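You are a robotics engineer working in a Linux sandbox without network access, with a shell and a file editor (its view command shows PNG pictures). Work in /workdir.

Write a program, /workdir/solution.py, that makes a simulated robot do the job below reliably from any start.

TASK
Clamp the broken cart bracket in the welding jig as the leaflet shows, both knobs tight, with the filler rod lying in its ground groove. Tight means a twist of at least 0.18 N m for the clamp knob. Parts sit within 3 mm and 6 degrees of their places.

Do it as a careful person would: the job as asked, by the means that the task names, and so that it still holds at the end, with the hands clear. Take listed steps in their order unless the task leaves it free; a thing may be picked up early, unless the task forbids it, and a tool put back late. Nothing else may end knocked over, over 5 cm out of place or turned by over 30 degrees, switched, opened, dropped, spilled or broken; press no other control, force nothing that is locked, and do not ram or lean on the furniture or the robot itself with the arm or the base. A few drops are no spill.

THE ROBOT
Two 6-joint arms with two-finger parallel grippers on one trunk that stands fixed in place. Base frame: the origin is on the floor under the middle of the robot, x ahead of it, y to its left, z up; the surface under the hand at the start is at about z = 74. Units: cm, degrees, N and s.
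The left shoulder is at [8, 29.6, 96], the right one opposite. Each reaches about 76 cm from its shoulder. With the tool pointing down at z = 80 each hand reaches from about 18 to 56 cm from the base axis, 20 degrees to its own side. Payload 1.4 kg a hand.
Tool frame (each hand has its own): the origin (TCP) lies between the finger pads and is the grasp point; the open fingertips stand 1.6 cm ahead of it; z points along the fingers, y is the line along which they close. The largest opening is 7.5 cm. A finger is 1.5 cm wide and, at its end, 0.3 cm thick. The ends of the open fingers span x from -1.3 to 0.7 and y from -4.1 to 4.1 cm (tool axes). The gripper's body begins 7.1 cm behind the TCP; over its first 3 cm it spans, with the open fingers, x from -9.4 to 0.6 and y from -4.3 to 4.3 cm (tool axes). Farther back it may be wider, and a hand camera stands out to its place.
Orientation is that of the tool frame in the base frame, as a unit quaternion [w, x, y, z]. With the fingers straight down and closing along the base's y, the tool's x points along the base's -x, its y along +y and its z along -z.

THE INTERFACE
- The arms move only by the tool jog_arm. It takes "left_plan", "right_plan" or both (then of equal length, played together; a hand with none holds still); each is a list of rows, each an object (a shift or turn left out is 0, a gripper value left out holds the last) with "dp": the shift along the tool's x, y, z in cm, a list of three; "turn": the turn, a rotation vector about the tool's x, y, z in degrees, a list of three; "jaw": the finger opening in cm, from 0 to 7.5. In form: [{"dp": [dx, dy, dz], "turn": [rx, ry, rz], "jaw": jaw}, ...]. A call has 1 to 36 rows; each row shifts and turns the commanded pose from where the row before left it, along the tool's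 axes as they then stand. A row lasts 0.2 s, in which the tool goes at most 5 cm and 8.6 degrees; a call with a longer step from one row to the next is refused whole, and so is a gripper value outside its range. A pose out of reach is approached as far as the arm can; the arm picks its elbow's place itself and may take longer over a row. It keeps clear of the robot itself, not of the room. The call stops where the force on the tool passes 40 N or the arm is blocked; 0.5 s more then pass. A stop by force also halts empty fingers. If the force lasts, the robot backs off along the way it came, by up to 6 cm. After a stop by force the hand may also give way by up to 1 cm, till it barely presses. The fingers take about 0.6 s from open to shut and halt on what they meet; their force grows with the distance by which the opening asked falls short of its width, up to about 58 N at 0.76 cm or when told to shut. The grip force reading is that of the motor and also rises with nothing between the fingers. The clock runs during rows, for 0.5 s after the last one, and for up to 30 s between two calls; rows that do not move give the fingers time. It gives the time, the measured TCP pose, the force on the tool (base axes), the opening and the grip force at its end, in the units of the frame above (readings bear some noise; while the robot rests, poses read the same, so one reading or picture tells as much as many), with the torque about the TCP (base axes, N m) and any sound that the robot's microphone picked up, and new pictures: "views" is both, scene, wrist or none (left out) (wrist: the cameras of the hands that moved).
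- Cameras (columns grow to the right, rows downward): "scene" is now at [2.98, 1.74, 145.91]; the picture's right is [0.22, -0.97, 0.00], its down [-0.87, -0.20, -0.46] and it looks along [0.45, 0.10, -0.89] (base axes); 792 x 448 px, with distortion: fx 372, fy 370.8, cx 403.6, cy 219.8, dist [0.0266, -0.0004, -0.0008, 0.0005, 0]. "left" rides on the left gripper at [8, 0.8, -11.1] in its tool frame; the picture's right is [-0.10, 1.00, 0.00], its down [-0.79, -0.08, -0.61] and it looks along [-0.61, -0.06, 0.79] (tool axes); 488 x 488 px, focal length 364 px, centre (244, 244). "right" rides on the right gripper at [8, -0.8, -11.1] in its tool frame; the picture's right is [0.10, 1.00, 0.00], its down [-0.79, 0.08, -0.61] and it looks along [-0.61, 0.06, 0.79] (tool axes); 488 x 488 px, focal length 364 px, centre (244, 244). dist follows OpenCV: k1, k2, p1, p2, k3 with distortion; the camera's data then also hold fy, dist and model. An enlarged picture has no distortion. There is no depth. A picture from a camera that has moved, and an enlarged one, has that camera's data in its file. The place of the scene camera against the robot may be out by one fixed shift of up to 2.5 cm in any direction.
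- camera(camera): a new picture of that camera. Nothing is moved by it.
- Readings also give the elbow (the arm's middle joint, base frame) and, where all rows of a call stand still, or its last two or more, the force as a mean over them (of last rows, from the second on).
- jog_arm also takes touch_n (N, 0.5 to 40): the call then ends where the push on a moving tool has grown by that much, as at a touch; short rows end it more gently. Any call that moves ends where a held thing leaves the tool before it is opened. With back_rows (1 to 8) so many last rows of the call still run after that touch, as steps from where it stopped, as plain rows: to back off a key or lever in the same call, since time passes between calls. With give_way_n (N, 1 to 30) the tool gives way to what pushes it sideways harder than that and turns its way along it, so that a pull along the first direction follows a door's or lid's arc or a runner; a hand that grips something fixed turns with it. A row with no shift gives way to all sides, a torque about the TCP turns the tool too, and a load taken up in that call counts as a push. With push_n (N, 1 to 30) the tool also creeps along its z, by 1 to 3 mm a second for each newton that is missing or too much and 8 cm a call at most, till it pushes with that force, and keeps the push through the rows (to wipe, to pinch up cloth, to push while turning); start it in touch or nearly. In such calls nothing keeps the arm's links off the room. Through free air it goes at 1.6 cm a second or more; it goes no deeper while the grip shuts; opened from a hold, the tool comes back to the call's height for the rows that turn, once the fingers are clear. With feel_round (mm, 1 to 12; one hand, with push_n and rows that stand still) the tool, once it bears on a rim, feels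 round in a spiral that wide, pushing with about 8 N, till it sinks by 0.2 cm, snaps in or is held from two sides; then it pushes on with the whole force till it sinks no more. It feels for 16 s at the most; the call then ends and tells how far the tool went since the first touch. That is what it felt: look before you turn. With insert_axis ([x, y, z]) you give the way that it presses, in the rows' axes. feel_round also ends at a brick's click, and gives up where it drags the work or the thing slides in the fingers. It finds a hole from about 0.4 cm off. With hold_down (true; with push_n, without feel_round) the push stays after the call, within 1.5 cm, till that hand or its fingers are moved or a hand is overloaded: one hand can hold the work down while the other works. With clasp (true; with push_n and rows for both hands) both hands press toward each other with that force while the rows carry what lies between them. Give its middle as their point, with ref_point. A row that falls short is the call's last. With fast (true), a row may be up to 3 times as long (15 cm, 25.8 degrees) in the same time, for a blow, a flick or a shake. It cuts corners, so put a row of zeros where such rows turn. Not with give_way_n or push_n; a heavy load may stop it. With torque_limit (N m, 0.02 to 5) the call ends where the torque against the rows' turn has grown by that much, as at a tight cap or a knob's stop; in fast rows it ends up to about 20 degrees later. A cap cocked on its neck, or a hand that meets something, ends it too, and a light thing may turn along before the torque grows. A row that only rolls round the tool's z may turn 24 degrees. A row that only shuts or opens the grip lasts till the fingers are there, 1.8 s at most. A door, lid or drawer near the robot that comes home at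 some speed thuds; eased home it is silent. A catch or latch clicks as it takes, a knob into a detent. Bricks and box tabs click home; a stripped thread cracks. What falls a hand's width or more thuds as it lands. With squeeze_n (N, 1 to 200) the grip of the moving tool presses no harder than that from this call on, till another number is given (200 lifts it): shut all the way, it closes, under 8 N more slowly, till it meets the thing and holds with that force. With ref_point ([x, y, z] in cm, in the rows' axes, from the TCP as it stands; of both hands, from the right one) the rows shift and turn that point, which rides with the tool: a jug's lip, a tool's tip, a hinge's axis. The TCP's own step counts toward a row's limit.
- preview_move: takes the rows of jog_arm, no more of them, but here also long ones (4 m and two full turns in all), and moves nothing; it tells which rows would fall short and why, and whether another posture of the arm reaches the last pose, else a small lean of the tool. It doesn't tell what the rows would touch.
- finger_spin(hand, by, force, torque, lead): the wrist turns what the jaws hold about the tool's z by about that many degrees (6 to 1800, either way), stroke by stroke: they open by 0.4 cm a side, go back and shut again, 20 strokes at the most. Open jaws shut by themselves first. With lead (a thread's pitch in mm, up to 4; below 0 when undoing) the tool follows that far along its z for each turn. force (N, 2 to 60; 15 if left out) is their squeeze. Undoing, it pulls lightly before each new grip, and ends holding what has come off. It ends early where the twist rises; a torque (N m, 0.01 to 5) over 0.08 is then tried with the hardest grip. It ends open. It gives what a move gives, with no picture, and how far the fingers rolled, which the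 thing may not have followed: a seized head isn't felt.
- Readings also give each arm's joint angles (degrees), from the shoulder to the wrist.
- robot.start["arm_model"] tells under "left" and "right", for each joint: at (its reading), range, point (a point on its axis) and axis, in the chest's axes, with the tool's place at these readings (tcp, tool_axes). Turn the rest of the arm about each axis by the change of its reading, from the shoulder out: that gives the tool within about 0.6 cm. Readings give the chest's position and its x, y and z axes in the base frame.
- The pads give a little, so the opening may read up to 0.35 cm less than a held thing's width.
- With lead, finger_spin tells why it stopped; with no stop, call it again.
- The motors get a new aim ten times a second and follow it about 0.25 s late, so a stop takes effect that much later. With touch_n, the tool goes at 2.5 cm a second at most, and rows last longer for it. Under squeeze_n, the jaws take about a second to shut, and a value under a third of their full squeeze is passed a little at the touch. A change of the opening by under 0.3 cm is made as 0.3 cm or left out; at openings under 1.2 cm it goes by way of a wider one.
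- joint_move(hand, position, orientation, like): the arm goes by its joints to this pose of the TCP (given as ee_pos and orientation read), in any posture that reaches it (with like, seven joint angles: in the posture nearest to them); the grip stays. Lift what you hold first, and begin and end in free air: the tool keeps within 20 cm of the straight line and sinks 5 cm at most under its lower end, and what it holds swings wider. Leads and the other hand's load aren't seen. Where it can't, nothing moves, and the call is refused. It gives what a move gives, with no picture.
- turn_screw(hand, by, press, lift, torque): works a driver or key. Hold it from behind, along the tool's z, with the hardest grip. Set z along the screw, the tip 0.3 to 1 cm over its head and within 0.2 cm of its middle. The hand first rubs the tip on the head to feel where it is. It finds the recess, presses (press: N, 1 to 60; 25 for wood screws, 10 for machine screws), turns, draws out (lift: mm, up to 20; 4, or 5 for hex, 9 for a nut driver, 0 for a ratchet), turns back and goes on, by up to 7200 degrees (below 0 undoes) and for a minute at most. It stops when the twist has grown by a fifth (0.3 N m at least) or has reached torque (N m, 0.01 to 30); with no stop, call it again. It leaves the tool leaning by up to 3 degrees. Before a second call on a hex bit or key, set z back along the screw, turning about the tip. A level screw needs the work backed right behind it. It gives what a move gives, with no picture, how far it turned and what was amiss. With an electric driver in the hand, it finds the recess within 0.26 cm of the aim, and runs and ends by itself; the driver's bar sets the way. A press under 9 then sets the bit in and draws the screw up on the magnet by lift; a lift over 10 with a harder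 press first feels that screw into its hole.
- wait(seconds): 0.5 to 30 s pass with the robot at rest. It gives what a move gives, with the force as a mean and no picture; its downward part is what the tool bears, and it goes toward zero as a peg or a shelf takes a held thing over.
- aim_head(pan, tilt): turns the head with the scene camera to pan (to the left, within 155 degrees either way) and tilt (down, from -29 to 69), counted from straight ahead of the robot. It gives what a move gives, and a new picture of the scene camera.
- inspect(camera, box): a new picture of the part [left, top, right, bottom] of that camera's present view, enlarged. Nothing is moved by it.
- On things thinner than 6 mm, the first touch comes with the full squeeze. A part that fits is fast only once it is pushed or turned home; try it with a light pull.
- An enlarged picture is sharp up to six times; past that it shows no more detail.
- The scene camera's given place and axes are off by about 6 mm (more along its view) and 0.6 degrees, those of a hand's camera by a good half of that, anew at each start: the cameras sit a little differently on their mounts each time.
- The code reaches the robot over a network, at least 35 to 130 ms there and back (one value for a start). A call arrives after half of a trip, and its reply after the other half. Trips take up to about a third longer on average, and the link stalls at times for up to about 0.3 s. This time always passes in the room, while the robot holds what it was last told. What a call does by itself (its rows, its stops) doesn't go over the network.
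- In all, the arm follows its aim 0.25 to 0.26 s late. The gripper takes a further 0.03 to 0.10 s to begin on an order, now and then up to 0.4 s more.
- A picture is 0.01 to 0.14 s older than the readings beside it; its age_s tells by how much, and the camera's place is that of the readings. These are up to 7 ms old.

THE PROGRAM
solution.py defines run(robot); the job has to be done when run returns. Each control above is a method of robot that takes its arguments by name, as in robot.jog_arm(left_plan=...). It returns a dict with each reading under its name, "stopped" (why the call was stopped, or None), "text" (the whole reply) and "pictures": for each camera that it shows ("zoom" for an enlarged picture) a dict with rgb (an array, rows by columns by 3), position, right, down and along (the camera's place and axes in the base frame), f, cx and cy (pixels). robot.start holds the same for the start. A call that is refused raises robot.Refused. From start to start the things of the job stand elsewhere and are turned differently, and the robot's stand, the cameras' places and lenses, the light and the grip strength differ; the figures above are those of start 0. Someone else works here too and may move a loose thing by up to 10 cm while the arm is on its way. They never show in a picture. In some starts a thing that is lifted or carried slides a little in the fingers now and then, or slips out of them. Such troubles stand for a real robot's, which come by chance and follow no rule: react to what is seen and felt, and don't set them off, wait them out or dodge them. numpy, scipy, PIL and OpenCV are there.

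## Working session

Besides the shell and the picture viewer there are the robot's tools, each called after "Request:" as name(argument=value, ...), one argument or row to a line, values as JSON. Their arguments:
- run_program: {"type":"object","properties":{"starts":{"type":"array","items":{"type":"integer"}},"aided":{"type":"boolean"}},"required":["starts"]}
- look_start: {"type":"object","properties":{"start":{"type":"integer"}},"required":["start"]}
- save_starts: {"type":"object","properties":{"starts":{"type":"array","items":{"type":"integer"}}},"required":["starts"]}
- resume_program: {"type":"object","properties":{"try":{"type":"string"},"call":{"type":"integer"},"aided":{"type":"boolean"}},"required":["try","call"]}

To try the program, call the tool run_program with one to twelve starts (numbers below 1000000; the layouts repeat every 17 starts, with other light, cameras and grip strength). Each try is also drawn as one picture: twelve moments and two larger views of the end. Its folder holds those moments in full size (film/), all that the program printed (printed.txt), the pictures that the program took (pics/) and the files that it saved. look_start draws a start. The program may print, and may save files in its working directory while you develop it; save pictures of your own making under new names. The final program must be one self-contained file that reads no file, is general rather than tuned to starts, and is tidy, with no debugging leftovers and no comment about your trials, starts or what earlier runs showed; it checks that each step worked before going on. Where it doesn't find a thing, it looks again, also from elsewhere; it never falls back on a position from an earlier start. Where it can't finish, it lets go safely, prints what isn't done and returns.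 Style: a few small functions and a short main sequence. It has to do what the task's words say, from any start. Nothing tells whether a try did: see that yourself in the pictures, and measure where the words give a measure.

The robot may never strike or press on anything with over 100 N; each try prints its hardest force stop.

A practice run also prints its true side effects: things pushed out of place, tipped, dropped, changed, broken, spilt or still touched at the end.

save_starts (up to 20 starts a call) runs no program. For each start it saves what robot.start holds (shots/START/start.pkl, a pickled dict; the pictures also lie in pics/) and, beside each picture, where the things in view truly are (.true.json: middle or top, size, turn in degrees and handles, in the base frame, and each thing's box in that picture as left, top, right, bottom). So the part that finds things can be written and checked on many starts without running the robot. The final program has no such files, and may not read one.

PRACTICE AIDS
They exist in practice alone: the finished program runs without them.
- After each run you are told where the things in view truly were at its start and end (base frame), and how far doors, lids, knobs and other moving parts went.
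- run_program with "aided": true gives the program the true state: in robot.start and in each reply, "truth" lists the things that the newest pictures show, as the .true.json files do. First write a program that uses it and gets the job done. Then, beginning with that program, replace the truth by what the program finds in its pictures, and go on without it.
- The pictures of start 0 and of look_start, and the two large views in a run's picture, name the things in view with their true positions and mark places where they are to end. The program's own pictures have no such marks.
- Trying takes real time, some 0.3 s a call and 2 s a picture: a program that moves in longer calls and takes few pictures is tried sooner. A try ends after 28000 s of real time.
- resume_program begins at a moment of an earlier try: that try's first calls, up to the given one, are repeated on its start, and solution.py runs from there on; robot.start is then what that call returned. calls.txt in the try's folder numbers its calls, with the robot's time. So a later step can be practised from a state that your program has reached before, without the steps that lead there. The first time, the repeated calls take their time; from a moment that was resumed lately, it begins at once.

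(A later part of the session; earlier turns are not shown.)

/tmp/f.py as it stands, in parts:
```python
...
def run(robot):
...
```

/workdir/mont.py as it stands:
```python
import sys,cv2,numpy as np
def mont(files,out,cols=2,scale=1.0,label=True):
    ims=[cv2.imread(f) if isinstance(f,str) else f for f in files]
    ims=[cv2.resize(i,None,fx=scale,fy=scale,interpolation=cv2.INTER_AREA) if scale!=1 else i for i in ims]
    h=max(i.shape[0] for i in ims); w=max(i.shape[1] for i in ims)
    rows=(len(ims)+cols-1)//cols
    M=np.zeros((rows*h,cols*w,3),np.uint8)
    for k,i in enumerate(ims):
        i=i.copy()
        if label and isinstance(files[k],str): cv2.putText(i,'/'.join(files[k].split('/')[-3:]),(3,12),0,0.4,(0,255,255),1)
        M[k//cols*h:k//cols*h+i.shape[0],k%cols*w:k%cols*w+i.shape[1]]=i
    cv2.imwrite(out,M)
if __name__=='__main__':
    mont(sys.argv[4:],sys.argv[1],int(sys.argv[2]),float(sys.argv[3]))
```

View /tmp/m.png

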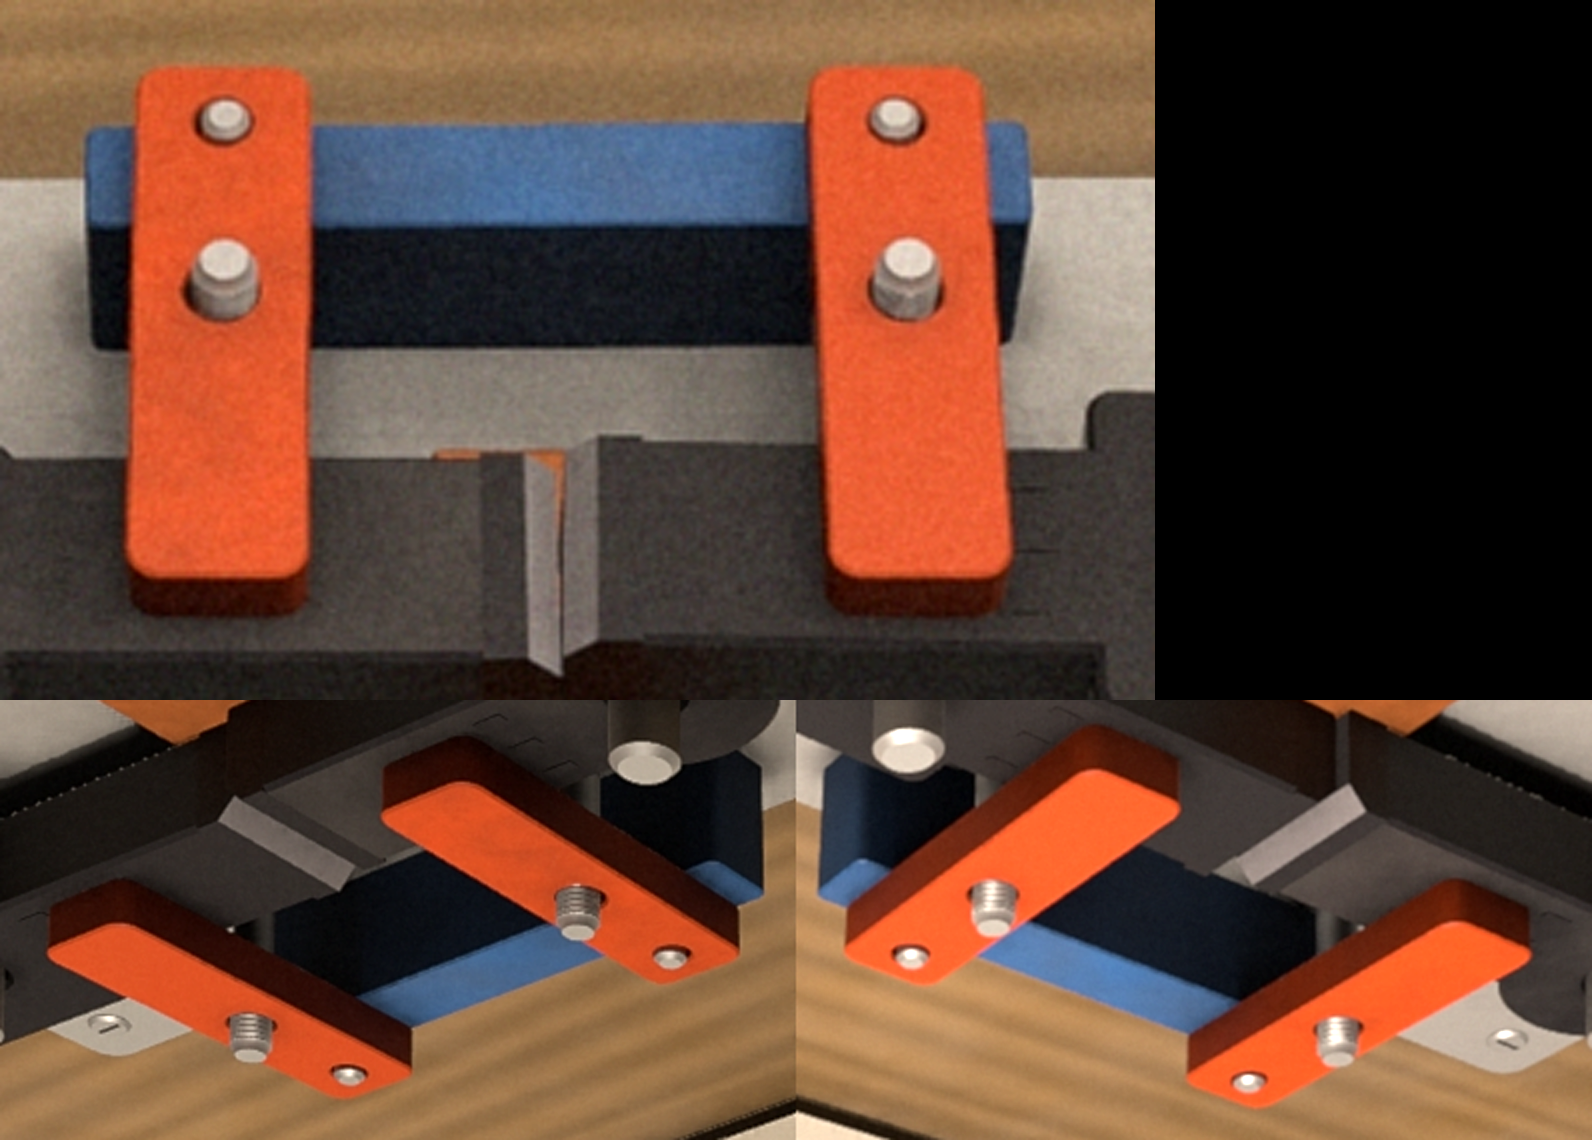

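Request:
run_program(
  starts=[1015,1016,1017,1018,1019,52003,52006,52007,52010,52013,52014,52016],
)

```text
start 1015: the program ran to its end; ended at 1016 s after 689 calls; force stops 0; side effects: none; picture: runs/048_start1015/film.png
truly, at the start (base frame, cm): backing block middle [31.4, 4.3, 75.0], turned -83.0 degrees; heel bar middle [33.9, -30.8, 75.4], turned 146.0 degrees; locating pin middle [36.9, 30.2, 77.2], turned -82.0 degrees; locating pin middle [37.6, 25.8, 77.2], turned -82.0 degrees; round bracket half middle [21.2, 13.3, 75.0], turned 68.0 degrees; square bracket half middle [49.4, -31.4, 75.0], turned 130.0 degrees; clamp strap middle [33.6, 15.9, 74.5], turned 57.0 degrees; clamp strap middle [53.2, 18.6, 74.5], turned 14.0 degrees; filler rod middle [28.2, -22.3, 75.6], turned -61.0 degrees; clamp knob middle [31.6, -4.3, 75.1], turned -63.0 degrees; clamp knob middle [29.1, -13.6, 75.1], turned 159.0 degrees; rod rest middle [28.2, -22.3, 74.8], turned -61.0 degrees; pin block middle [37.2, 28.0, 75.1], turned -82.0 degrees; ball cup middle [44.5, -45.5, 75.1], turned -90.0 degrees; console lid middle [36.5, -49.5, 75.2], turned -90.0 degrees
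truly, at the end (base frame, cm): backing block middle [42.5, -3.0, 75.4], turned -90.0 degrees; heel bar middle [48.3, -3.0, 77.0], turned -90.0 degrees; locating pin middle [42.5, 5.5, 77.1], turned -91.0 degrees; locating pin middle [42.5, -11.6, 77.1], turned -90.0 degrees; round bracket half middle [42.5, 2.4, 77.4], turned -91.0 degrees; square bracket half middle [42.5, -8.6, 77.4], turned -90.0 degrees; clamp strap middle [45.4, 1.1, 78.9], turned -90.0 degrees; clamp strap middle [45.4, -7.3, 78.9], turned -90.0 degrees; filler rod middle [42.6, -3.0, 78.2], turned -90.0 degrees; clamp knob middle [45.6, 1.1, 80.5], turned -135.0 degrees; clamp knob middle [45.7, -7.1, 80.5], turned 69.0 degrees; rod rest middle [28.2, -22.3, 74.8], turned -61.0 degrees; pin block middle [37.2, 28.0, 75.1], turned -82.0 degrees; drink holder middle [27.5, -53.8, 76.8], turned -90.0 degrees; console lid middle [36.5, -49.5, 75.2], turned -90.0 degrees; ball cup middle [44.5, -45.5, 75.1], turned -90.0 degrees
Done.

start 1016: the program ran to its end; ended at 1252 s after 807 calls; force stops 0; side effects: none; picture: runs/048_start1016/film.png
truly, at the start (base frame, cm): backing block middle [36.0, 11.5, 75.0], turned -6.0 degrees; heel bar middle [55.7, -26.8, 75.4], turned 36.0 degrees; locating pin middle [64.2, 24.6, 77.2], turned -91.0 degrees; locating pin middle [64.1, 20.2, 77.2], turned -91.0 degrees; round bracket half middle [52.8, 35.6, 75.0], turned 85.0 degrees; square bracket half middle [41.9, -22.7, 75.0], turned 15.0 degrees; clamp strap middle [46.4, 23.4, 74.5], turned 26.0 degrees; clamp strap middle [37.3, 21.3, 74.5], turned -59.0 degrees; filler rod middle [42.3, -12.5, 75.6], turned -54.0 degrees; clamp knob middle [75.7, -21.7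, 75.1], turned 129.0 degrees; clamp knob middle [39.7, 2.4, 75.1], turned -84.0 degrees; drink holder middle [37.5, -48.8, 76.8], turned -90.0 degrees; console lid middle [46.5, -44.5, 75.2], turned -90.0 degrees; stem cap middle [36.5, -60.5, 74.7], turned -90.0 degrees; ball cup middle [54.5, -40.5, 75.1], turned -90.0 degrees; ball cup middle [54.5, -47.1, 75.1], turned -90.0 degrees
truly, at the end (base frame, cm): backing block middle [52.5, 1.9, 75.4], turned 90.0 degrees; heel bar middle [58.3, 2.0, 77.0], turned -90.0 degrees; locating pin middle [52.5, -6.5, 77.1], turned 124.0 degrees; locating pin middle [52.5, 10.5, 77.1], turned 80.0 degrees; round bracket half middle [52.5, 7.4, 77.4], turned -90.0 degrees; square bracket half middle [52.6, -3.4, 77.4], turned -90.0 degrees; clamp strap middle [55.4, -2.2, 78.9], turned -90.0 degrees; clamp strap middle [55.4, 6.2, 78.9], turned -91.0 degrees; filler rod middle [52.5, 2.0, 78.3], turned -90.0 degrees; clamp knob middle [55.8, -2.2, 80.5], turned -9.0 degrees; clamp knob middle [55.6, 6.2, 80.5], turned 155.0 degrees; drink holder middle [37.5, -48.8, 76.8], turned -90.0 degrees; console lid middle [46.5, -44.5, 75.2], turned -90.0 degrees; rod rest middle [42.3, -12.5, 74.8], turned -54.0 degrees
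Done.

start 1017: the program ran to its end; ended at 999 s after 673 calls; force stops 0; side effects: none; picture: runs/048_start1017/film.png
truly, at the start (base frame, cm): backing block middle [58.1, 13.4, 75.0], turned -37.0 degrees; heel bar middle [57.2, -38.7, 75.4], turned 91.0 degrees; locating pin middle [55.2, 26.6, 77.2], turned -101.0 degrees; locating pin middle [54.4, 22.3, 77.2], turned -101.0 degrees; round bracket half middle [39.9, 11.9, 75.0], turned 130.0 degrees; square bracket half middle [50.8, -28.1, 75.0], turned -105.0 degrees; clamp strap middle [44.5, 23.2, 74.5], turned -145.0 degrees; clamp strap middle [32.9, 25.4, 74.5], turned -29.0 degrees; filler rod middle [35.8, -12.9, 75.6], turned -59.0 degrees; clamp knob middle [46.6, -42.8, 75.1], turned 67.0 degrees; clamp knob middle [31.2, -35.7, 75.1], turned 71.0 degrees; rod rest middle [35.8, -12.9, 74.8], turned -59.0 degrees; pin block middle [54.8, 24.4, 75.1], turned -101.0 degrees
truly, at the end (base frame, cm): backing block middle [47.5, -8.1, 75.4], turned -90.0 degrees; heel bar middle [53.3, -8.0, 77.0], turned -90.0 degrees; locating pin middle [47.5, -16.6, 77.1], turned 90.0 degrees; locating pin middle [47.5, 0.5, 77.1], turned 91.0 degrees; round bracket half middle [47.5, -2.6, 77.4], turned -90.0 degrees; square bracket half middle [47.5, -13.6, 77.4], turned -90.0 degrees; clamp strap middle [50.4, -3.9, 78.9], turned -90.0 degrees; clamp strap middle [50.4, -12.3, 78.9], turned -90.0 degrees; filler rod middle [47.6, -8.0, 78.2], turned -90.0 degrees; clamp knob middle [50.7, -3.9, 80.5], turned -77.0 degrees; clamp knob middle [50.7, -12.3, 80.5], turned -69.0 degrees; rod rest middle [35.8, -12.9, 74.8], turned -59.0 degrees; drink holder middle [32.5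, -58.8, 76.8], turned -90.0 degrees; console lid middle [41.5, -54.5, 75.2], turned -90.0 degrees
Done.

start 1018: the program ran to its end; ended at 976 s after 677 calls; force stops 0; side effects: none; picture: runs/048_start1018/film.png
truly, at the start (base frame, cm): backing block middle [37.3, 20.6, 75.0], turned -6.0 degrees; heel bar middle [28.1, -33.4, 75.4], turned 13.0 degrees; locating pin middle [58.6, 19.6, 77.2], turned -70.0 degrees; round bracket half middle [28.9, -1.4, 75.0], turned -77.0 degrees; square bracket half middle [28.5, -43.7, 75.0], turned -166.0 degrees; clamp strap middle [29.8, 10.1, 74.5], turned -171.0 degrees; clamp strap middle [43.2, 11.0, 74.5], turned -59.0 degrees; filler rod middle [26.6, -19.5, 75.6], turned -68.0 degrees; clamp knob middle [29.9, -11.7, 75.1], turned 1.0 degrees; clamp knob middle [51.8, -34.0, 75.1], turned 97.0 degrees; rod rest middle [26.6, -19.5, 74.8], turned -68.0 degrees; pin block middle [57.8, 21.7, 75.1], turned -70.0 degrees
truly, at the end (base frame, cm): backing block middle [42.5, -8.0, 75.4], turned 90.0 degrees; heel bar middle [48.3, -8.1, 77.0], turned 90.0 degrees; locating pin middle [42.5, -16.5, 77.1], turned -90.0 degrees; locating pin middle [42.5, 0.5, 77.1], turned -91.0 degrees; round bracket half middle [42.5, -2.6, 77.4], turned -90.0 degrees; square bracket half middle [42.6, -13.5, 77.4], turned -90.0 degrees; clamp strap middle [45.4, -3.8, 78.9], turned -90.0 degrees; clamp strap middle [45.4, -12.2, 78.9], turned -90.0 degrees; filler rod middle [42.5, -8.0, 78.3], turned -90.0 degrees; clamp knob middle [45.7, -3.9, 80.5], turned -81.0 degrees; clamp knob middle [45.8, -12.2, 80.5], turned 9.0 degrees; rod rest middle [26.6, -19.5, 74.8], turned -68.0 degrees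; drink holder middle [27.5, -58.8, 76.8], turned -90.0 degrees; console lid middle [36.5, -54.5, 75.2], turned -90.0 degrees; ball cup middle [44.5, -50.5, 75.1], turned -90.0 degrees
Done.

start 1019: the program ran to its end; ended at 1036 s after 698 calls; force stops 0; side effects: none; picture: runs/048_start1019/film.png
truly, at the start (base frame, cm): backing block middle [62.2, 33.4, 75.0], turned -42.0 degrees; heel bar middle [44.9, -30.6, 75.4], turned -59.0 degrees; locating pin middle [49.5, 36.6, 77.2], turned -125.0 degrees; locating pin middle [47.0, 32.9, 77.2], turned -125.0 degrees; round bracket half middle [28.0, 8.4, 75.0], turned -170.0 degrees; square bracket half middle [35.6, -29.5, 75.0], turned -94.0 degrees; clamp strap middle [29.9, 35.7, 74.5], turned 125.0 degrees; clamp strap middle [40.9, 20.5, 74.5], turned -56.0 degrees; filler rod middle [39.0, -17.8, 75.6], turned -120.0 degrees; clamp knob middle [51.7, -16.3, 75.1], turned 27.0 degrees; clamp knob middle [32.0, -5.5, 75.1], turned 125.0 degrees; rod rest middle [39.0, -17.8, 74.8], turned -120.0 degrees; pin block middle [48.2, 34.7, 75.1], turned -125.0 degrees; weld set-up leaflet middle [66.4, 5.7, 87.3], turned -89.0 degrees; ball cup middle [44.5, -40.5, 75.1], turned -90.0 degrees
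truly, at the end (base frame, cm): backing block middle [42.5, 1.9, 75.4], turned 90.0 degrees; heel bar middle [48.3, 2.0, 77.0], turned 90.0 degrees; locating pin middle [42.5, 10.5, 77.1], turned 90.0 degrees; locating pin middle [42.5, -6.6, 77.1], turned 90.0 degrees; round bracket half middle [42.6, 7.4, 77.4], turned -90.0 degrees; square bracket half middle [42.6, -3.6, 77.4], turned -90.0 degrees; clamp strap middle [45.4, -2.3, 78.9], turned -90.0 degrees; clamp strap middle [45.4, 6.1, 78.9], turned -90.0 degrees; filler rod middle [42.6, 1.9, 78.2], turned -90.0 degrees; clamp knob middle [45.7, -2.3, 80.5], turned -69.0 degrees; clamp knob middle [45.8, 6.2, 80.5], turned 14.0 degrees; drink holder middle [27.5, -48.8, 76.8], turned -90.0 degrees; console lid middle [36.5, -44.5, 75.2], turned -90.0 degrees; rod rest middle [39.0, -17.8, 74.8], turned -120.0 degrees; ball cup middle [44.5, -40.5, 75.1], turned -90.0 degrees; pin block middle [48.2, 34.8, 75.1], turned -124.0 degrees
Done.

start 52003: the program ran to its end; ended at 990 s after 683 calls; force stops 0; side effects: none; picture: runs/048_start52003/film.png
truly, at the start (base frame, cm): backing block middle [31.6, 0.7, 75.0], turned 177.0 degrees; heel bar middle [41.0, -15.5, 75.4], turned -175.0 degrees; locating pin middle [37.2, 23.4, 77.2], turned -73.0 degrees; locating pin middle [38.6, 19.2, 77.2], turned -73.0 degrees; round bracket half middle [57.0, 23.3, 75.0], turned 96.0 degrees; square bracket half middle [63.2, -30.6, 75.0], turned -112.0 degrees; clamp strap middle [37.5, 41.2, 74.5], turned 102.0 degrees; clamp strap middle [24.4, 6.3, 74.5], turned -57.0 degrees; filler rod middle [39.8, -21.3, 75.6], turned -73.0 degrees; clamp knob middle [37.1, -29.0,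 75.1], turned 79.0 degrees; clamp knob middle [56.5, -7.3, 75.1], turned -80.0 degrees; pin block middle [37.9, 21.3, 75.1], turned -73.0 degrees; drink holder middle [27.5, -48.8, 76.8], turned -90.0 degrees; console lid middle [36.5, -44.5, 75.2], turned -90.0 degrees; ball cup middle [44.5, -40.5, 75.1], turned -90.0 degrees; ball cup middle [44.5, -47.1, 75.1], turned -90.0 degrees
truly, at the end (base frame, cm): backing block middle [42.6, 2.0, 75.4], turned -90.0 degrees; heel bar middle [48.3, 2.0, 77.0], turned -90.0 degrees; locating pin middle [42.5, -6.5, 77.1], turned -90.0 degrees; locating pin middle [42.5, 10.5, 77.1], turned -90.0 degrees; round bracket half middle [42.5, 7.4, 77.4], turned -90.0 degrees; square bracket half middle [42.6, -3.4, 77.4], turned -90.0 degrees; clamp strap middle [45.4, 6.2, 78.9], turned -90.0 degrees; clamp strap middle [45.4, -2.2, 78.9], turned -90.0 degrees; filler rod middle [42.5, 2.0, 78.3], turned -90.0 degrees; clamp knob middle [45.8, 6.2, 80.5], turned 8.0 degrees; clamp knob middle [45.6, -2.1, 80.5], turned 147.0 degrees; drink holder middle [27.5, -48.8, 76.8], turned -90.0 degrees; pin block middle [37.9, 21.3, 75.1], turned -73.0 degrees; console lid middle [36.5, -44.5, 75.2], turned -90.0 degrees; rod rest middle [39.8, -21.3, 74.8], turned -73.0 degrees; ball cup middle [44.5, -40.5, 75.1], turned -90.0 degrees
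Done.

start 52006: the program ran to its end; ended at 1097 s after 757 calls; force stops 0; side effects: none; picture: runs/048_start52006/film.png
truly, at the start (base frame, cm): backing block middle [28.0, 4.4, 75.0], turned -136.0 degrees; heel bar middle [56.5, -40.3, 75.4], turned 148.0 degrees; locating pin middle [52.2, 13.6, 77.2], turned -98.0 degrees; locating pin middle [51.6, 9.2, 77.2], turned -98.0 degrees; round bracket half middle [43.4, 25.3, 75.0], turned 110.0 degrees; square bracket half middle [41.1, -31.0, 75.0], turned -55.0 degrees; clamp strap middle [31.8, 26.7, 74.5], turned -150.0 degrees; clamp strap middle [35.5, 2.0, 74.5], turned -175.0 degrees; filler rod middle [30.4, -16.0, 75.6], turned -84.0 degrees; clamp knob middle [53.7, -4.7, 75.1], turned 156.0 degrees; clamp knob middle [21.1, -21.0, 75.1], turned 58.0 degrees; rod rest middle [30.4, -16.0, 74.8], turned -84.0 degrees; pin block middle [51.9, 11.4, 75.1], turned -98.0 degrees
truly, at the end (base frame, cm): backing block middle [42.4, -8.1, 75.4], turned 90.0 degrees; heel bar middle [48.3, -8.0, 77.0], turned -90.0 degrees; locating pin middle [42.5, -16.5, 77.1], turned 105.0 degrees; locating pin middle [42.5, 0.5, 77.1], turned 90.0 degrees; round bracket half middle [42.6, -2.5, 77.4], turned -90.0 degrees; square bracket half middle [42.4, -13.4, 77.4], turned -90.0 degrees; clamp strap middle [45.4, -3.8, 78.9], turned -91.0 degrees; clamp strap middle [45.4, -12.2, 78.9], turned -92.0 degrees; filler rod middle [42.5, -7.9, 78.3], turned -90.0 degrees; clamp knob middle [45.7, -3.7, 80.5], turned 70.0 degrees; clamp knob middle [45.7, -12.3, 80.5], turned -67.0 degrees; rod rest middle [30.4, -16.0, 74.8], turned -84.0 degrees; drink holder middle [27.5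, -58.8, 76.8], turned -90.0 degrees; console lid middle [36.5, -54.5, 75.2], turned -90.0 degrees; ball cup middle [44.5, -50.5, 75.1], turned -90.0 degrees
Done.

start 52007: the program ran to its end; ended at 934 s after 636 calls; force stops 0; side effects: none; picture: runs/048_start52007/film.png
truly, at the start (base frame, cm): backing block middle [55.0, 4.5, 75.0], turned 25.0 degrees; heel bar middle [54.0, -21.5, 75.4], turned -29.0 degrees; locating pin middle [44.4, 18.8, 77.2], turned -71.0 degrees; locating pin middle [45.9, 14.6, 77.2], turned -71.0 degrees; round bracket half middle [30.9, 22.4, 75.0], turned -78.0 degrees; square bracket half middle [37.2, -33.4, 75.0], turned -15.0 degrees; clamp strap middle [28.7, 35.7, 74.5], turned 123.0 degrees; clamp strap middle [33.3, -1.0, 74.5], turned 19.0 degrees; filler rod middle [34.0, -21.1, 75.6], turned -64.0 degrees; clamp knob middle [43.0, -24.3, 75.1], turned -128.0 degrees; clamp knob middle [31.1, -9.6, 75.1], turned -7.0 degrees; rod rest middle [34.0, -21.1, 74.8], turned -64.0 degrees; pin block middle [45.2, 16.7, 75.1], turned -71.0 degrees
truly, at the end (base frame, cm): backing block middle [42.4, -3.0, 75.4], turned 90.0 degrees; heel bar middle [48.3, -3.0, 77.0], turned 90.0 degrees; locating pin middle [42.5, -11.4, 77.1], turned -91.0 degrees; locating pin middle [42.5, 5.6, 77.1], turned -90.0 degrees; round bracket half middle [42.5, 2.5, 77.4], turned -91.0 degrees; square bracket half middle [42.5, -8.4, 77.4], turned -91.0 degrees; clamp strap middle [45.4, -7.2, 78.9], turned -91.0 degrees; clamp strap middle [45.4, 1.2, 78.9], turned -91.0 degrees; filler rod middle [42.5, -2.9, 78.3], turned -91.0 degrees; clamp knob middle [45.6, 1.2, 80.5], turned 163.0 degrees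; clamp knob middle [45.6, -7.3, 80.5], turned -138.0 degrees; rod rest middle [34.0, -21.1, 74.8], turned -64.0 degrees; drink holder middle [27.5, -53.8, 76.8], turned -90.0 degrees; console lid middle [36.5, -49.5, 75.2], turned -90.0 degrees; ball cup middle [44.5, -45.5, 75.1], turned -90.0 degrees; pin block middle [45.2, 16.7, 75.1], turned -71.0 degrees
Done.

start 52010: the program ran to its end; ended at 1000 s after 685 calls; force stops 0; side effects: none; picture: runs/048_start52010/film.png
truly, at the start (base frame, cm): backing block middle [39.3, 11.4, 75.0], turned 173.0 degrees; heel bar middle [50.5, -29.6, 75.4], turned 6.0 degrees; locating pin middle [56.2, 33.6, 77.2], turned -91.0 degrees; locating pin middle [56.1, 29.2, 77.2], turned -91.0 degrees; round bracket half middle [45.9, 24.3, 75.0], turned -77.0 degrees; square bracket half middle [62.0, -28.1, 75.0], turned -95.0 degrees; clamp strap middle [34.4, 21.3, 74.5], turned -85.0 degrees; clamp strap middle [36.0, -6.4, 74.5], turned 53.0 degrees; filler rod middle [38.3, -15.8, 75.6], turned -113.0 degrees; clamp knob middle [32.0, 7.0, 75.1], turned -83.0 degrees; clamp knob middle [30.0, -13.5, 75.1], turned -164.0 degrees; drink holder middle [32.5, -53.8, 76.8], turned -90.0 degrees; console lid middle [41.5, -49.5, 75.2], turned -90.0 degrees; ball cup middle [49.5, -45.5, 75.1], turned -90.0 degrees; ball cup middle [49.5, -52.1, 75.1], turned -90.0 degrees; stem cap middle [31.5, -65.5, 74.7], turned -90.0 degrees
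truly, at the end (base frame, cm): backing block middle [47.4, -3.1, 75.4], turned 90.0 degrees; heel bar middle [53.3, -3.0, 77.0], turned 90.0 degrees; locating pin middle [47.5, -11.5, 77.1], turned -50.0 degrees; locating pin middle [47.5, 5.5, 77.1], turned 90.0 degrees; round bracket half middle [47.6, 2.5, 77.4], turned -90.0 degrees; square bracket half middle [47.6, -8.5, 77.4], turned -90.0 degrees; clamp strap middle [50.4, 1.2, 78.9], turned -90.0 degrees; clamp strap middle [50.4, -7.3, 78.9], turned -90.0 degrees; filler rod middle [47.5, -3.0, 78.2], turned -90.0 degrees; clamp knob middle [50.6, 1.3, 80.5], turned 138.0 degrees; clamp knob middle [50.8, -7.1, 80.5], turned 59.0 degrees; drink holder middle [32.5, -53.8, 76.8], turned -90.0 degrees; rod rest middle [38.3, -15.8, 74.8], turned -113.0 degrees; console lid middle [41.5, -49.5, 75.2], turned -90.0 degrees; ball cup middle [49.5, -45.5, 75.1], turned -90.0 degrees
Done.

start 52013: the program ran to its end; ended at 1098 s after 725 calls; force stops 0; side effects: none; picture: runs/048_start52013/film.png
truly, at the start (base frame, cm): backing block middle [31.6, 8.5, 75.0], turned 62.0 degrees; heel bar middle [68.2, -35.8, 75.4], turned 81.0 degrees; locating pin middle [55.8, 24.8, 77.2], turned -103.0 degrees; locating pin middle [54.8, 20.5, 77.2], turned -103.0 degrees; round bracket half middle [32.9, 24.5, 75.0], turned 105.0 degrees; square bracket half middle [53.7, -29.6, 75.0], turned 59.0 degrees; clamp strap middle [44.8, 41.4, 74.5], turned -96.0 degrees; clamp strap middle [53.7, 14.7, 74.5], turned -84.0 degrees; filler rod middle [35.3, -15.5, 75.6], turned -68.0 degrees; clamp knob middle [35.8, -7.6, 75.1], turned 141.0 degrees; clamp knob middle [42.8, -33.2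, 75.1], turned -99.0 degrees; rod rest middle [35.3, -15.4, 74.8], turned -68.0 degrees; pin block middle [55.3, 22.6, 75.1], turned -103.0 degrees
truly, at the end (base frame, cm): backing block middle [47.5, -3.0, 75.4], turned -90.0 degrees; heel bar middle [53.3, -3.0, 77.0], turned -90.0 degrees; locating pin middle [47.5, 5.5, 77.1], turned 90.0 degrees; locating pin middle [47.5, -11.5, 77.1], turned -90.0 degrees; round bracket half middle [47.5, 2.4, 77.4], turned -90.0 degrees; square bracket half middle [47.6, -8.4, 77.4], turned -90.0 degrees; clamp strap middle [50.4, 1.2, 78.9], turned -91.0 degrees; clamp strap middle [50.4, -7.2, 78.9], turned -90.0 degrees; filler rod middle [47.5, -3.0, 78.3], turned -90.0 degrees; clamp knob middle [50.8, 1.2, 80.5], turned 5.0 degrees; clamp knob middle [50.6, -7.1, 80.5], turned 148.0 degrees; drink holder middle [32.5, -53.8, 76.8], turned -90.0 degrees; rod rest middle [35.3, -15.4, 74.8], turned -68.0 degrees; console lid middle [41.5, -49.5, 75.2], turned -90.0 degrees; ball cup middle [49.5, -45.5, 75.1], turned -90.0 degrees
Done.

start 52014: the program ran to its end; ended at 961 s after 648 calls; force stops 0; side effects: none; picture: runs/048_start52014/film.png
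truly, at the start (base frame, cm): backing block middle [56.1, 3.5, 75.0], turned 56.0 degrees; heel bar middle [27.4, 9.0, 75.4], turned 59.0 degrees; locating pin middle [59.0, 42.3, 77.2], turned -113.0 degrees; locating pin middle [57.3, 38.2, 77.2], turned -113.0 degrees; round bracket half middle [31.6, 32.8, 75.0], turned -129.0 degrees; square bracket half middle [30.0, -25.2, 75.0], turned -112.0 degrees; clamp strap middle [35.0, 12.7, 74.5], turned 9.0 degrees; clamp strap middle [47.0, 25.8, 74.5], turned -53.0 degrees; filler rod middle [34.7, -9.5, 75.6], turned -64.0 degrees; clamp knob middle [24.8, -15.5, 75.1], turned -101.0 degrees; clamp knob middle [53.0, -19.9, 75.1], turned -7.0 degrees; rod rest middle [34.7, -9.5, 74.8], turned -64.0 degrees; ball cup middle [44.5, -35.5, 75.1], turned -90.0 degrees; pin block middle [58.1, 40.2, 75.1], turned -113.0 degrees; console lid middle [36.5, -39.5, 75.2], turned -90.0 degrees
truly, at the end (base frame, cm): backing block middle [42.5, 7.0, 75.4], turned -90.0 degrees; heel bar middle [48.3, 7.0, 77.0], turned 90.0 degrees; locating pin middle [42.5, 15.5, 77.1], turned 91.0 degrees; locating pin middle [42.5, -1.5, 77.1], turned 90.0 degrees; round bracket half middle [42.5, 12.4, 77.4], turned -90.0 degrees; square bracket half middle [42.6, 1.5, 77.4], turned -90.0 degrees; clamp strap middle [45.4, 2.8, 78.9], turned -90.0 degrees; clamp strap middle [45.4, 11.2, 78.9], turned -90.0 degrees; filler rod middle [42.5, 7.0, 78.3], turned -90.0 degrees; clamp knob middle [45.6, 11.2, 80.5], turned 147.0 degrees; clamp knob middle [45.6, 2.7, 80.5], turned -145.0 degrees; drink holder middle [27.5, -43.8, 76.8], turned -90.0 degrees; console lid middle [36.5, -39.5, 75.2], turned -90.0 degrees; ball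 cup middle [44.5, -35.5, 75.1], turned -90.0 degrees; ball cup middle [44.5, -42.1, 75.1], turned -90.0 degrees; rod rest middle [34.7, -9.4, 74.8], turned -63.0 degrees
Done.

start 52016: the program ran to its end; ended at 1100 s after 747 calls; force stops 0; side effects: none; picture: runs/048_start52016/film.png
truly, at the start (base frame, cm): backing block middle [36.0, 11.6, 75.0], turned -6.0 degrees; heel bar middle [55.7, -26.7, 75.4], turned 36.0 degrees; locating pin middle [64.2, 24.6, 77.2], turned -91.0 degrees; locating pin middle [64.1, 20.2, 77.2], turned -91.0 degrees; round bracket half middle [52.8, 35.7, 75.0], turned 85.0 degrees; square bracket half middle [41.9, -22.7, 75.0], turned 15.0 degrees; clamp strap middle [46.4, 23.4, 74.5], turned 26.0 degrees; clamp strap middle [37.3, 21.3, 74.5], turned -59.0 degrees; filler rod middle [42.4, -12.5, 75.6], turned -54.0 degrees; clamp knob middle [75.7, -21.6, 75.1], turned 129.0 degrees; clamp knob middle [39.7, 2.5, 75.1], turned -84.0 degrees; drink holder middle [37.5, -48.8, 76.8], turned -90.0 degrees; console lid middle [46.5, -44.5, 75.2], turned -90.0 degrees; stem cap middle [36.5, -60.5, 74.7], turned -90.0 degrees; ball cup middle [54.5, -40.5, 75.1], turned -90.0 degrees; ball cup middle [54.5, -47.1, 75.1], turned -90.0 degrees
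truly, at the end (base frame, cm): backing block middle [52.5, 1.9, 75.4], turned 90.0 degrees; heel bar middle [58.3, 2.0, 77.0], turned -90.0 degrees; locating pin middle [52.5, -6.4, 77.1], turned -90.0 degrees; locating pin middle [52.5, 10.5, 77.1], turned -91.0 degrees; round bracket half middle [52.5, 7.5, 77.4], turned -90.0 degrees; square bracket half middle [52.5, -3.4, 77.4], turned -90.0 degrees; clamp strap middle [55.4, -2.2, 78.9], turned -91.0 degrees; clamp strap middle [55.3, 6.2, 78.9], turned -91.0 degrees; filler rod middle [52.6, 2.1, 78.3], turned -90.0 degrees; clamp knob middle [55.8, -2.2, 80.5], turned -8.0 degrees; clamp knob middle [55.6, 6.3, 80.5], turned 151.0 degrees; drink holder middle [37.5, -48.8, 76.8], turned -90.0 degrees; console lid middle [46.5, -44.5, 75.2], turned -90.0 degrees; rod rest middle [42.4, -12.5, 74.8], turned -54.0 degrees
Done.
```

```bash
cd /workdir; cat > t61.py <<'E'
import glob,re,os
for d in sorted(glob.glob('runs/04[78]_start*'),key=lambda d:int(d.split('start')[1])):
    calls=[l.split() for l in open(d+'/calls.txt')]
    pics=sorted(glob.glob(d+'/pics/*.png'),key=lambda p:int(os.path.basename(p).split('_')[0]))
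    s=''.join({'camera':'c','inspect':'i','jog_arm':'j','preview_move':'p','aim_head':'h'}[c[3]] for c in calls)
    segs=[(m.start(),m.group(1),m.group(2)) for m in re.finditer(r'(i{4,})((?:(?!iiii).)*)',s)][1:]
    out=[]
    for at,ins,rest in segs:
        r=rest.replace('p','')
        n=r.count('c')
        if 'ci' in r and len(ins) not in(5,8): out.append('P' if r.count('ci')==1 else 'P%d'%r.count('ci'))
        elif n==3 and len(ins) in(4,7): out.append('v')
        else: out.append(f'[{at+1}:{len(ins)}i {r if len(r)<34 else r[:34]+"~"}]')
    print(d.split('start')[1],' '.join(out))
E
python3 t61.py; diff solution.py runs/048_start1015/solution.py && echo same
```

```text
1003 P P P P P v P v P P P P P
1004 P P P P P P P P P P P
1005 P P P P P [249:7i jcjcjjjjjjjj] [273:5i jcjcjjijcjcjjijcjcjjijcjcjjjcjcjjj~] [354:5i jcjcjjjcjcjjjjcijcjcjjjjjjjcjjjj] v [434:4i jcjcjjjjjjjj] [457:5i jcjcjjjcjcjjjjcijcjcjcjjjcjjjj] P P P P
1006 P v [116:5i jcjcjjjcjcjjjjcijcjcjcjcjcijcjcjcj~] P P P P P [383:7i jcjcjjjjj] P P v P P
1007 P P P P P P P v P P P P
1008 P P P P P v [267:4i jcjcjjjjjjj] [286:5i jcjcjjjcjcjjjjjcijcjcjcjjjjjjcjjjj~] v [368:4i jcjjjj] P v P P P P
1009 P P P P v P P P v P P P P
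1010 P v [125:5i jcjcjjjcjcjjjjjcijcjcjjjcjjjj] P P P v P P P2 P P P
1011 P P P v P P P v P v P P v P P
1012 P P P [156:7i jcjjjj] P [210:8i jcjcjj] P P P v P P P P
1013 P v [121:5i jcjjjcjcjjjjjcijcjcjcjcjjjcjjjj] P [210:7i ijcjcjjjcjcjjjjjjcjjjjjjjj] P P [353:7i jcjjjj] v P P P P P P
1014 P P P P P P [294:7i jcjjjj] P P P P P
1015 P P P P P P v P v P P P P
1016 P v [123:5i jcjcjjjcjcjjjjcijcjcjcjjjcjjjj] v [200:5i jcjcjjjcjcjjjjcijcjcjcjcjcjcjcijcj~] v P P P P v P P [625:4i jcjcjjjjjjjjj] v P P
1017 P P2 P P P P P P v P P P
1018 P P P [164:7i jcjjjj] P P P P P P P P P
1019 v P P P P P2 P P v P P P P
52003 P P P P P v P v P P P P P
52006 P v [120:5i jcjcjjjcjcjjjjcijcjcjcjcjcjjjcjjjj~] P P [262:7i jcjjjj] P P P [397:7i jcjcjjjjj] P P v P P
52007 P P P P P P P v P P P P
52010 [45:4i jcjjjj] P v [125:5i jcjjjcjcjjjjcijcjcjjjcjjjj] P P P v P P P P P P
52013 P v [121:5i jcjjjcjcjjjjjcijcjcjcjcjcjcjjjcjjj~] P [213:7i ijcjcjjjcjcjjjjjjjj] [253:5i jcjcjjjcjcjjjjcijcjcjcjjjjjjjcjjjj~] P P P P P P P
52014 [45:4i jcjjjj] v P P P P P P P P P P P
52016 P P2 P v P P P P v P P [562:4i jcjcjjjjjjjjjj] v P P
same
```

```bash
cd /workdir; cat > t62.py <<'E'
import glob,os,subprocess
files=[]
for d,at in (('047_start1005',249),('047_start1008',267),('048_start52013',213)):
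    d='runs/'+d
    calls=[l.split() for l in open(d+'/calls.txt')]
    pics=[p for p in sorted(glob.glob(d+'/pics/*.png'),key=lambda p:int(os.path.basename(p).split('_')[0])) if not os.path.basename(p).startswith('000')]
    shots=[c for c in calls if c[3] in('camera','inspect','aim_head')]
    assert len(shots)==len(pics),(len(shots),len(pics))
    cams=[p for c,p in zip(shots,pics) if int(c[0])>at and c[3]=='camera']
    files+=cams[:6]
subprocess.run(['python3','mont.py','/tmp/m.png','6','0.55',*files])
E
python3 t62.py
python3 - <<'E'
import glob,cv2,numpy as np,os
tiles=[]
for d in sorted(glob.glob('runs/04[78]_start*'),key=lambda d:int(d.split('start')[1])):
    p=sorted(glob.glob(d+'/pics/*zoom.png'),key=lambda p:int(os.path.basename(p).split('_')[0]))[-3]
    im=cv2.imread(p); h,w=im.shape[:2]; im=im[int(.1*h):int(.92*h),int(.08*w):int(.92*w)]
    im=cv2.resize(im,(390,215),interpolation=cv2.INTER_AREA); im=np.clip(im*(170/np.percentile(im,95)),0,255).astype(np.uint8)
    cv2.putText(im,d.split('start')[1],(3,14),0,0.5,(0,255,255),1); tiles.append(im)
cv2.imwrite('/tmp/ends.png',np.vstack([np.hstack(tiles[i:i+4]) for i in range(0,24,4)]))
E
```

```text
(no output)
```

View /tmp/m.png

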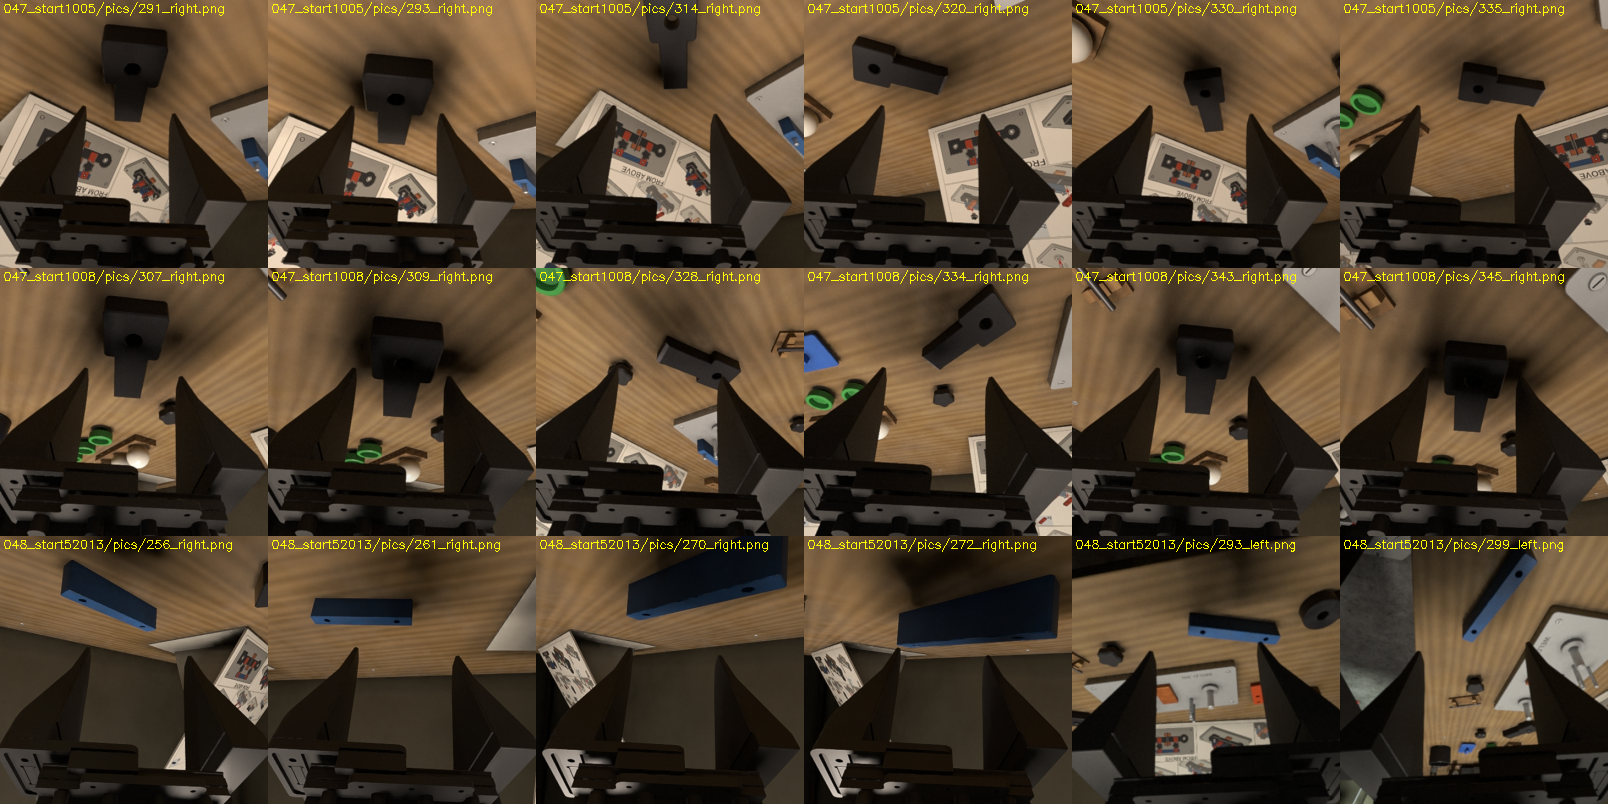

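View /tmp/ends.png

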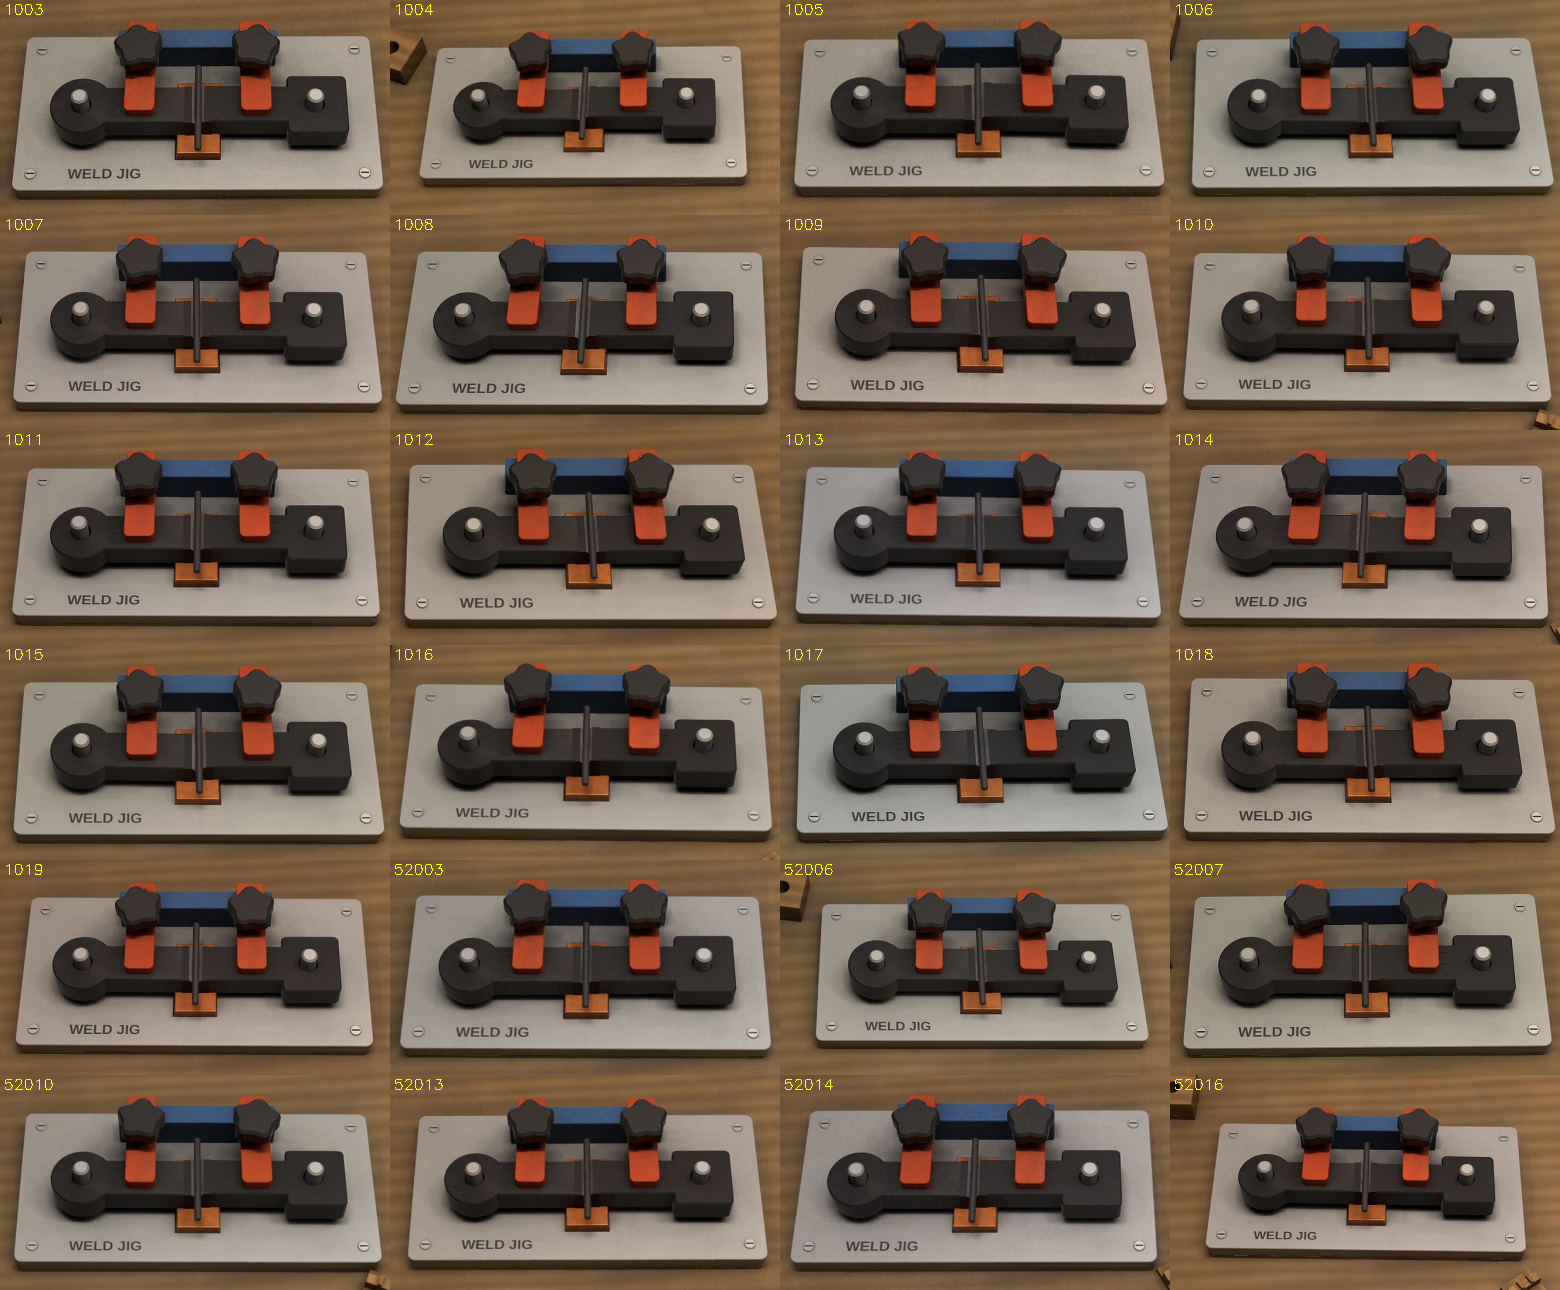

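```bash
cd /workdir; python3 - <<'E'
import glob,re
again,moved=[],[]
for d in sorted(glob.glob('runs/04[78]_start*')):
    s=''.join({'camera':'c','inspect':'i','jog_arm':'j','preview_move':'','aim_head':'h'}[l.split()[3]] for l in open(d+'/calls.txt'))
    segs=[m.group(2) for m in re.finditer(r'(i{4,})((?:(?!iiii).)*)',s)][1:]
    n=max(r.count('ci') for r in segs)
    if n>1: again.append((d.split('start')[1],n))
    if any(r.count('c')==1 for r in segs): moved.append(d.split('start')[1])
print('second entry',len(again),again); print('not where last seen',len(moved),moved)
E
cmp solution.py runs/047_start1003/solution.py && cmp solution.py runs/048_start52016/solution.py && echo "unchanged since the tries"; grep -nE "^(import|from) |print\(|open\(|DBG|SNAP|trial|run 0" solution.py
```

```text
second entry 6 [('1006', 2), ('1010', 2), ('1016', 2), ('1017', 2), ('1019', 2), ('52016', 2)]
not where last seen 8 ['1008', '1012', '1013', '1014', '1018', '52006', '52010', '52014']
unchanged since the tries
6:import collections
7:import functools
8:import itertools
10:import cv2
11:import numpy as np
12:from scipy import ndimage
13:from scipy.spatial import ConvexHull
14:from scipy.spatial.transform import Rotation
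1765:        print("Done.")
1768:        print(f"Not done ({trouble}):", ", ".join(kind for kind, _, _ in steps))
```

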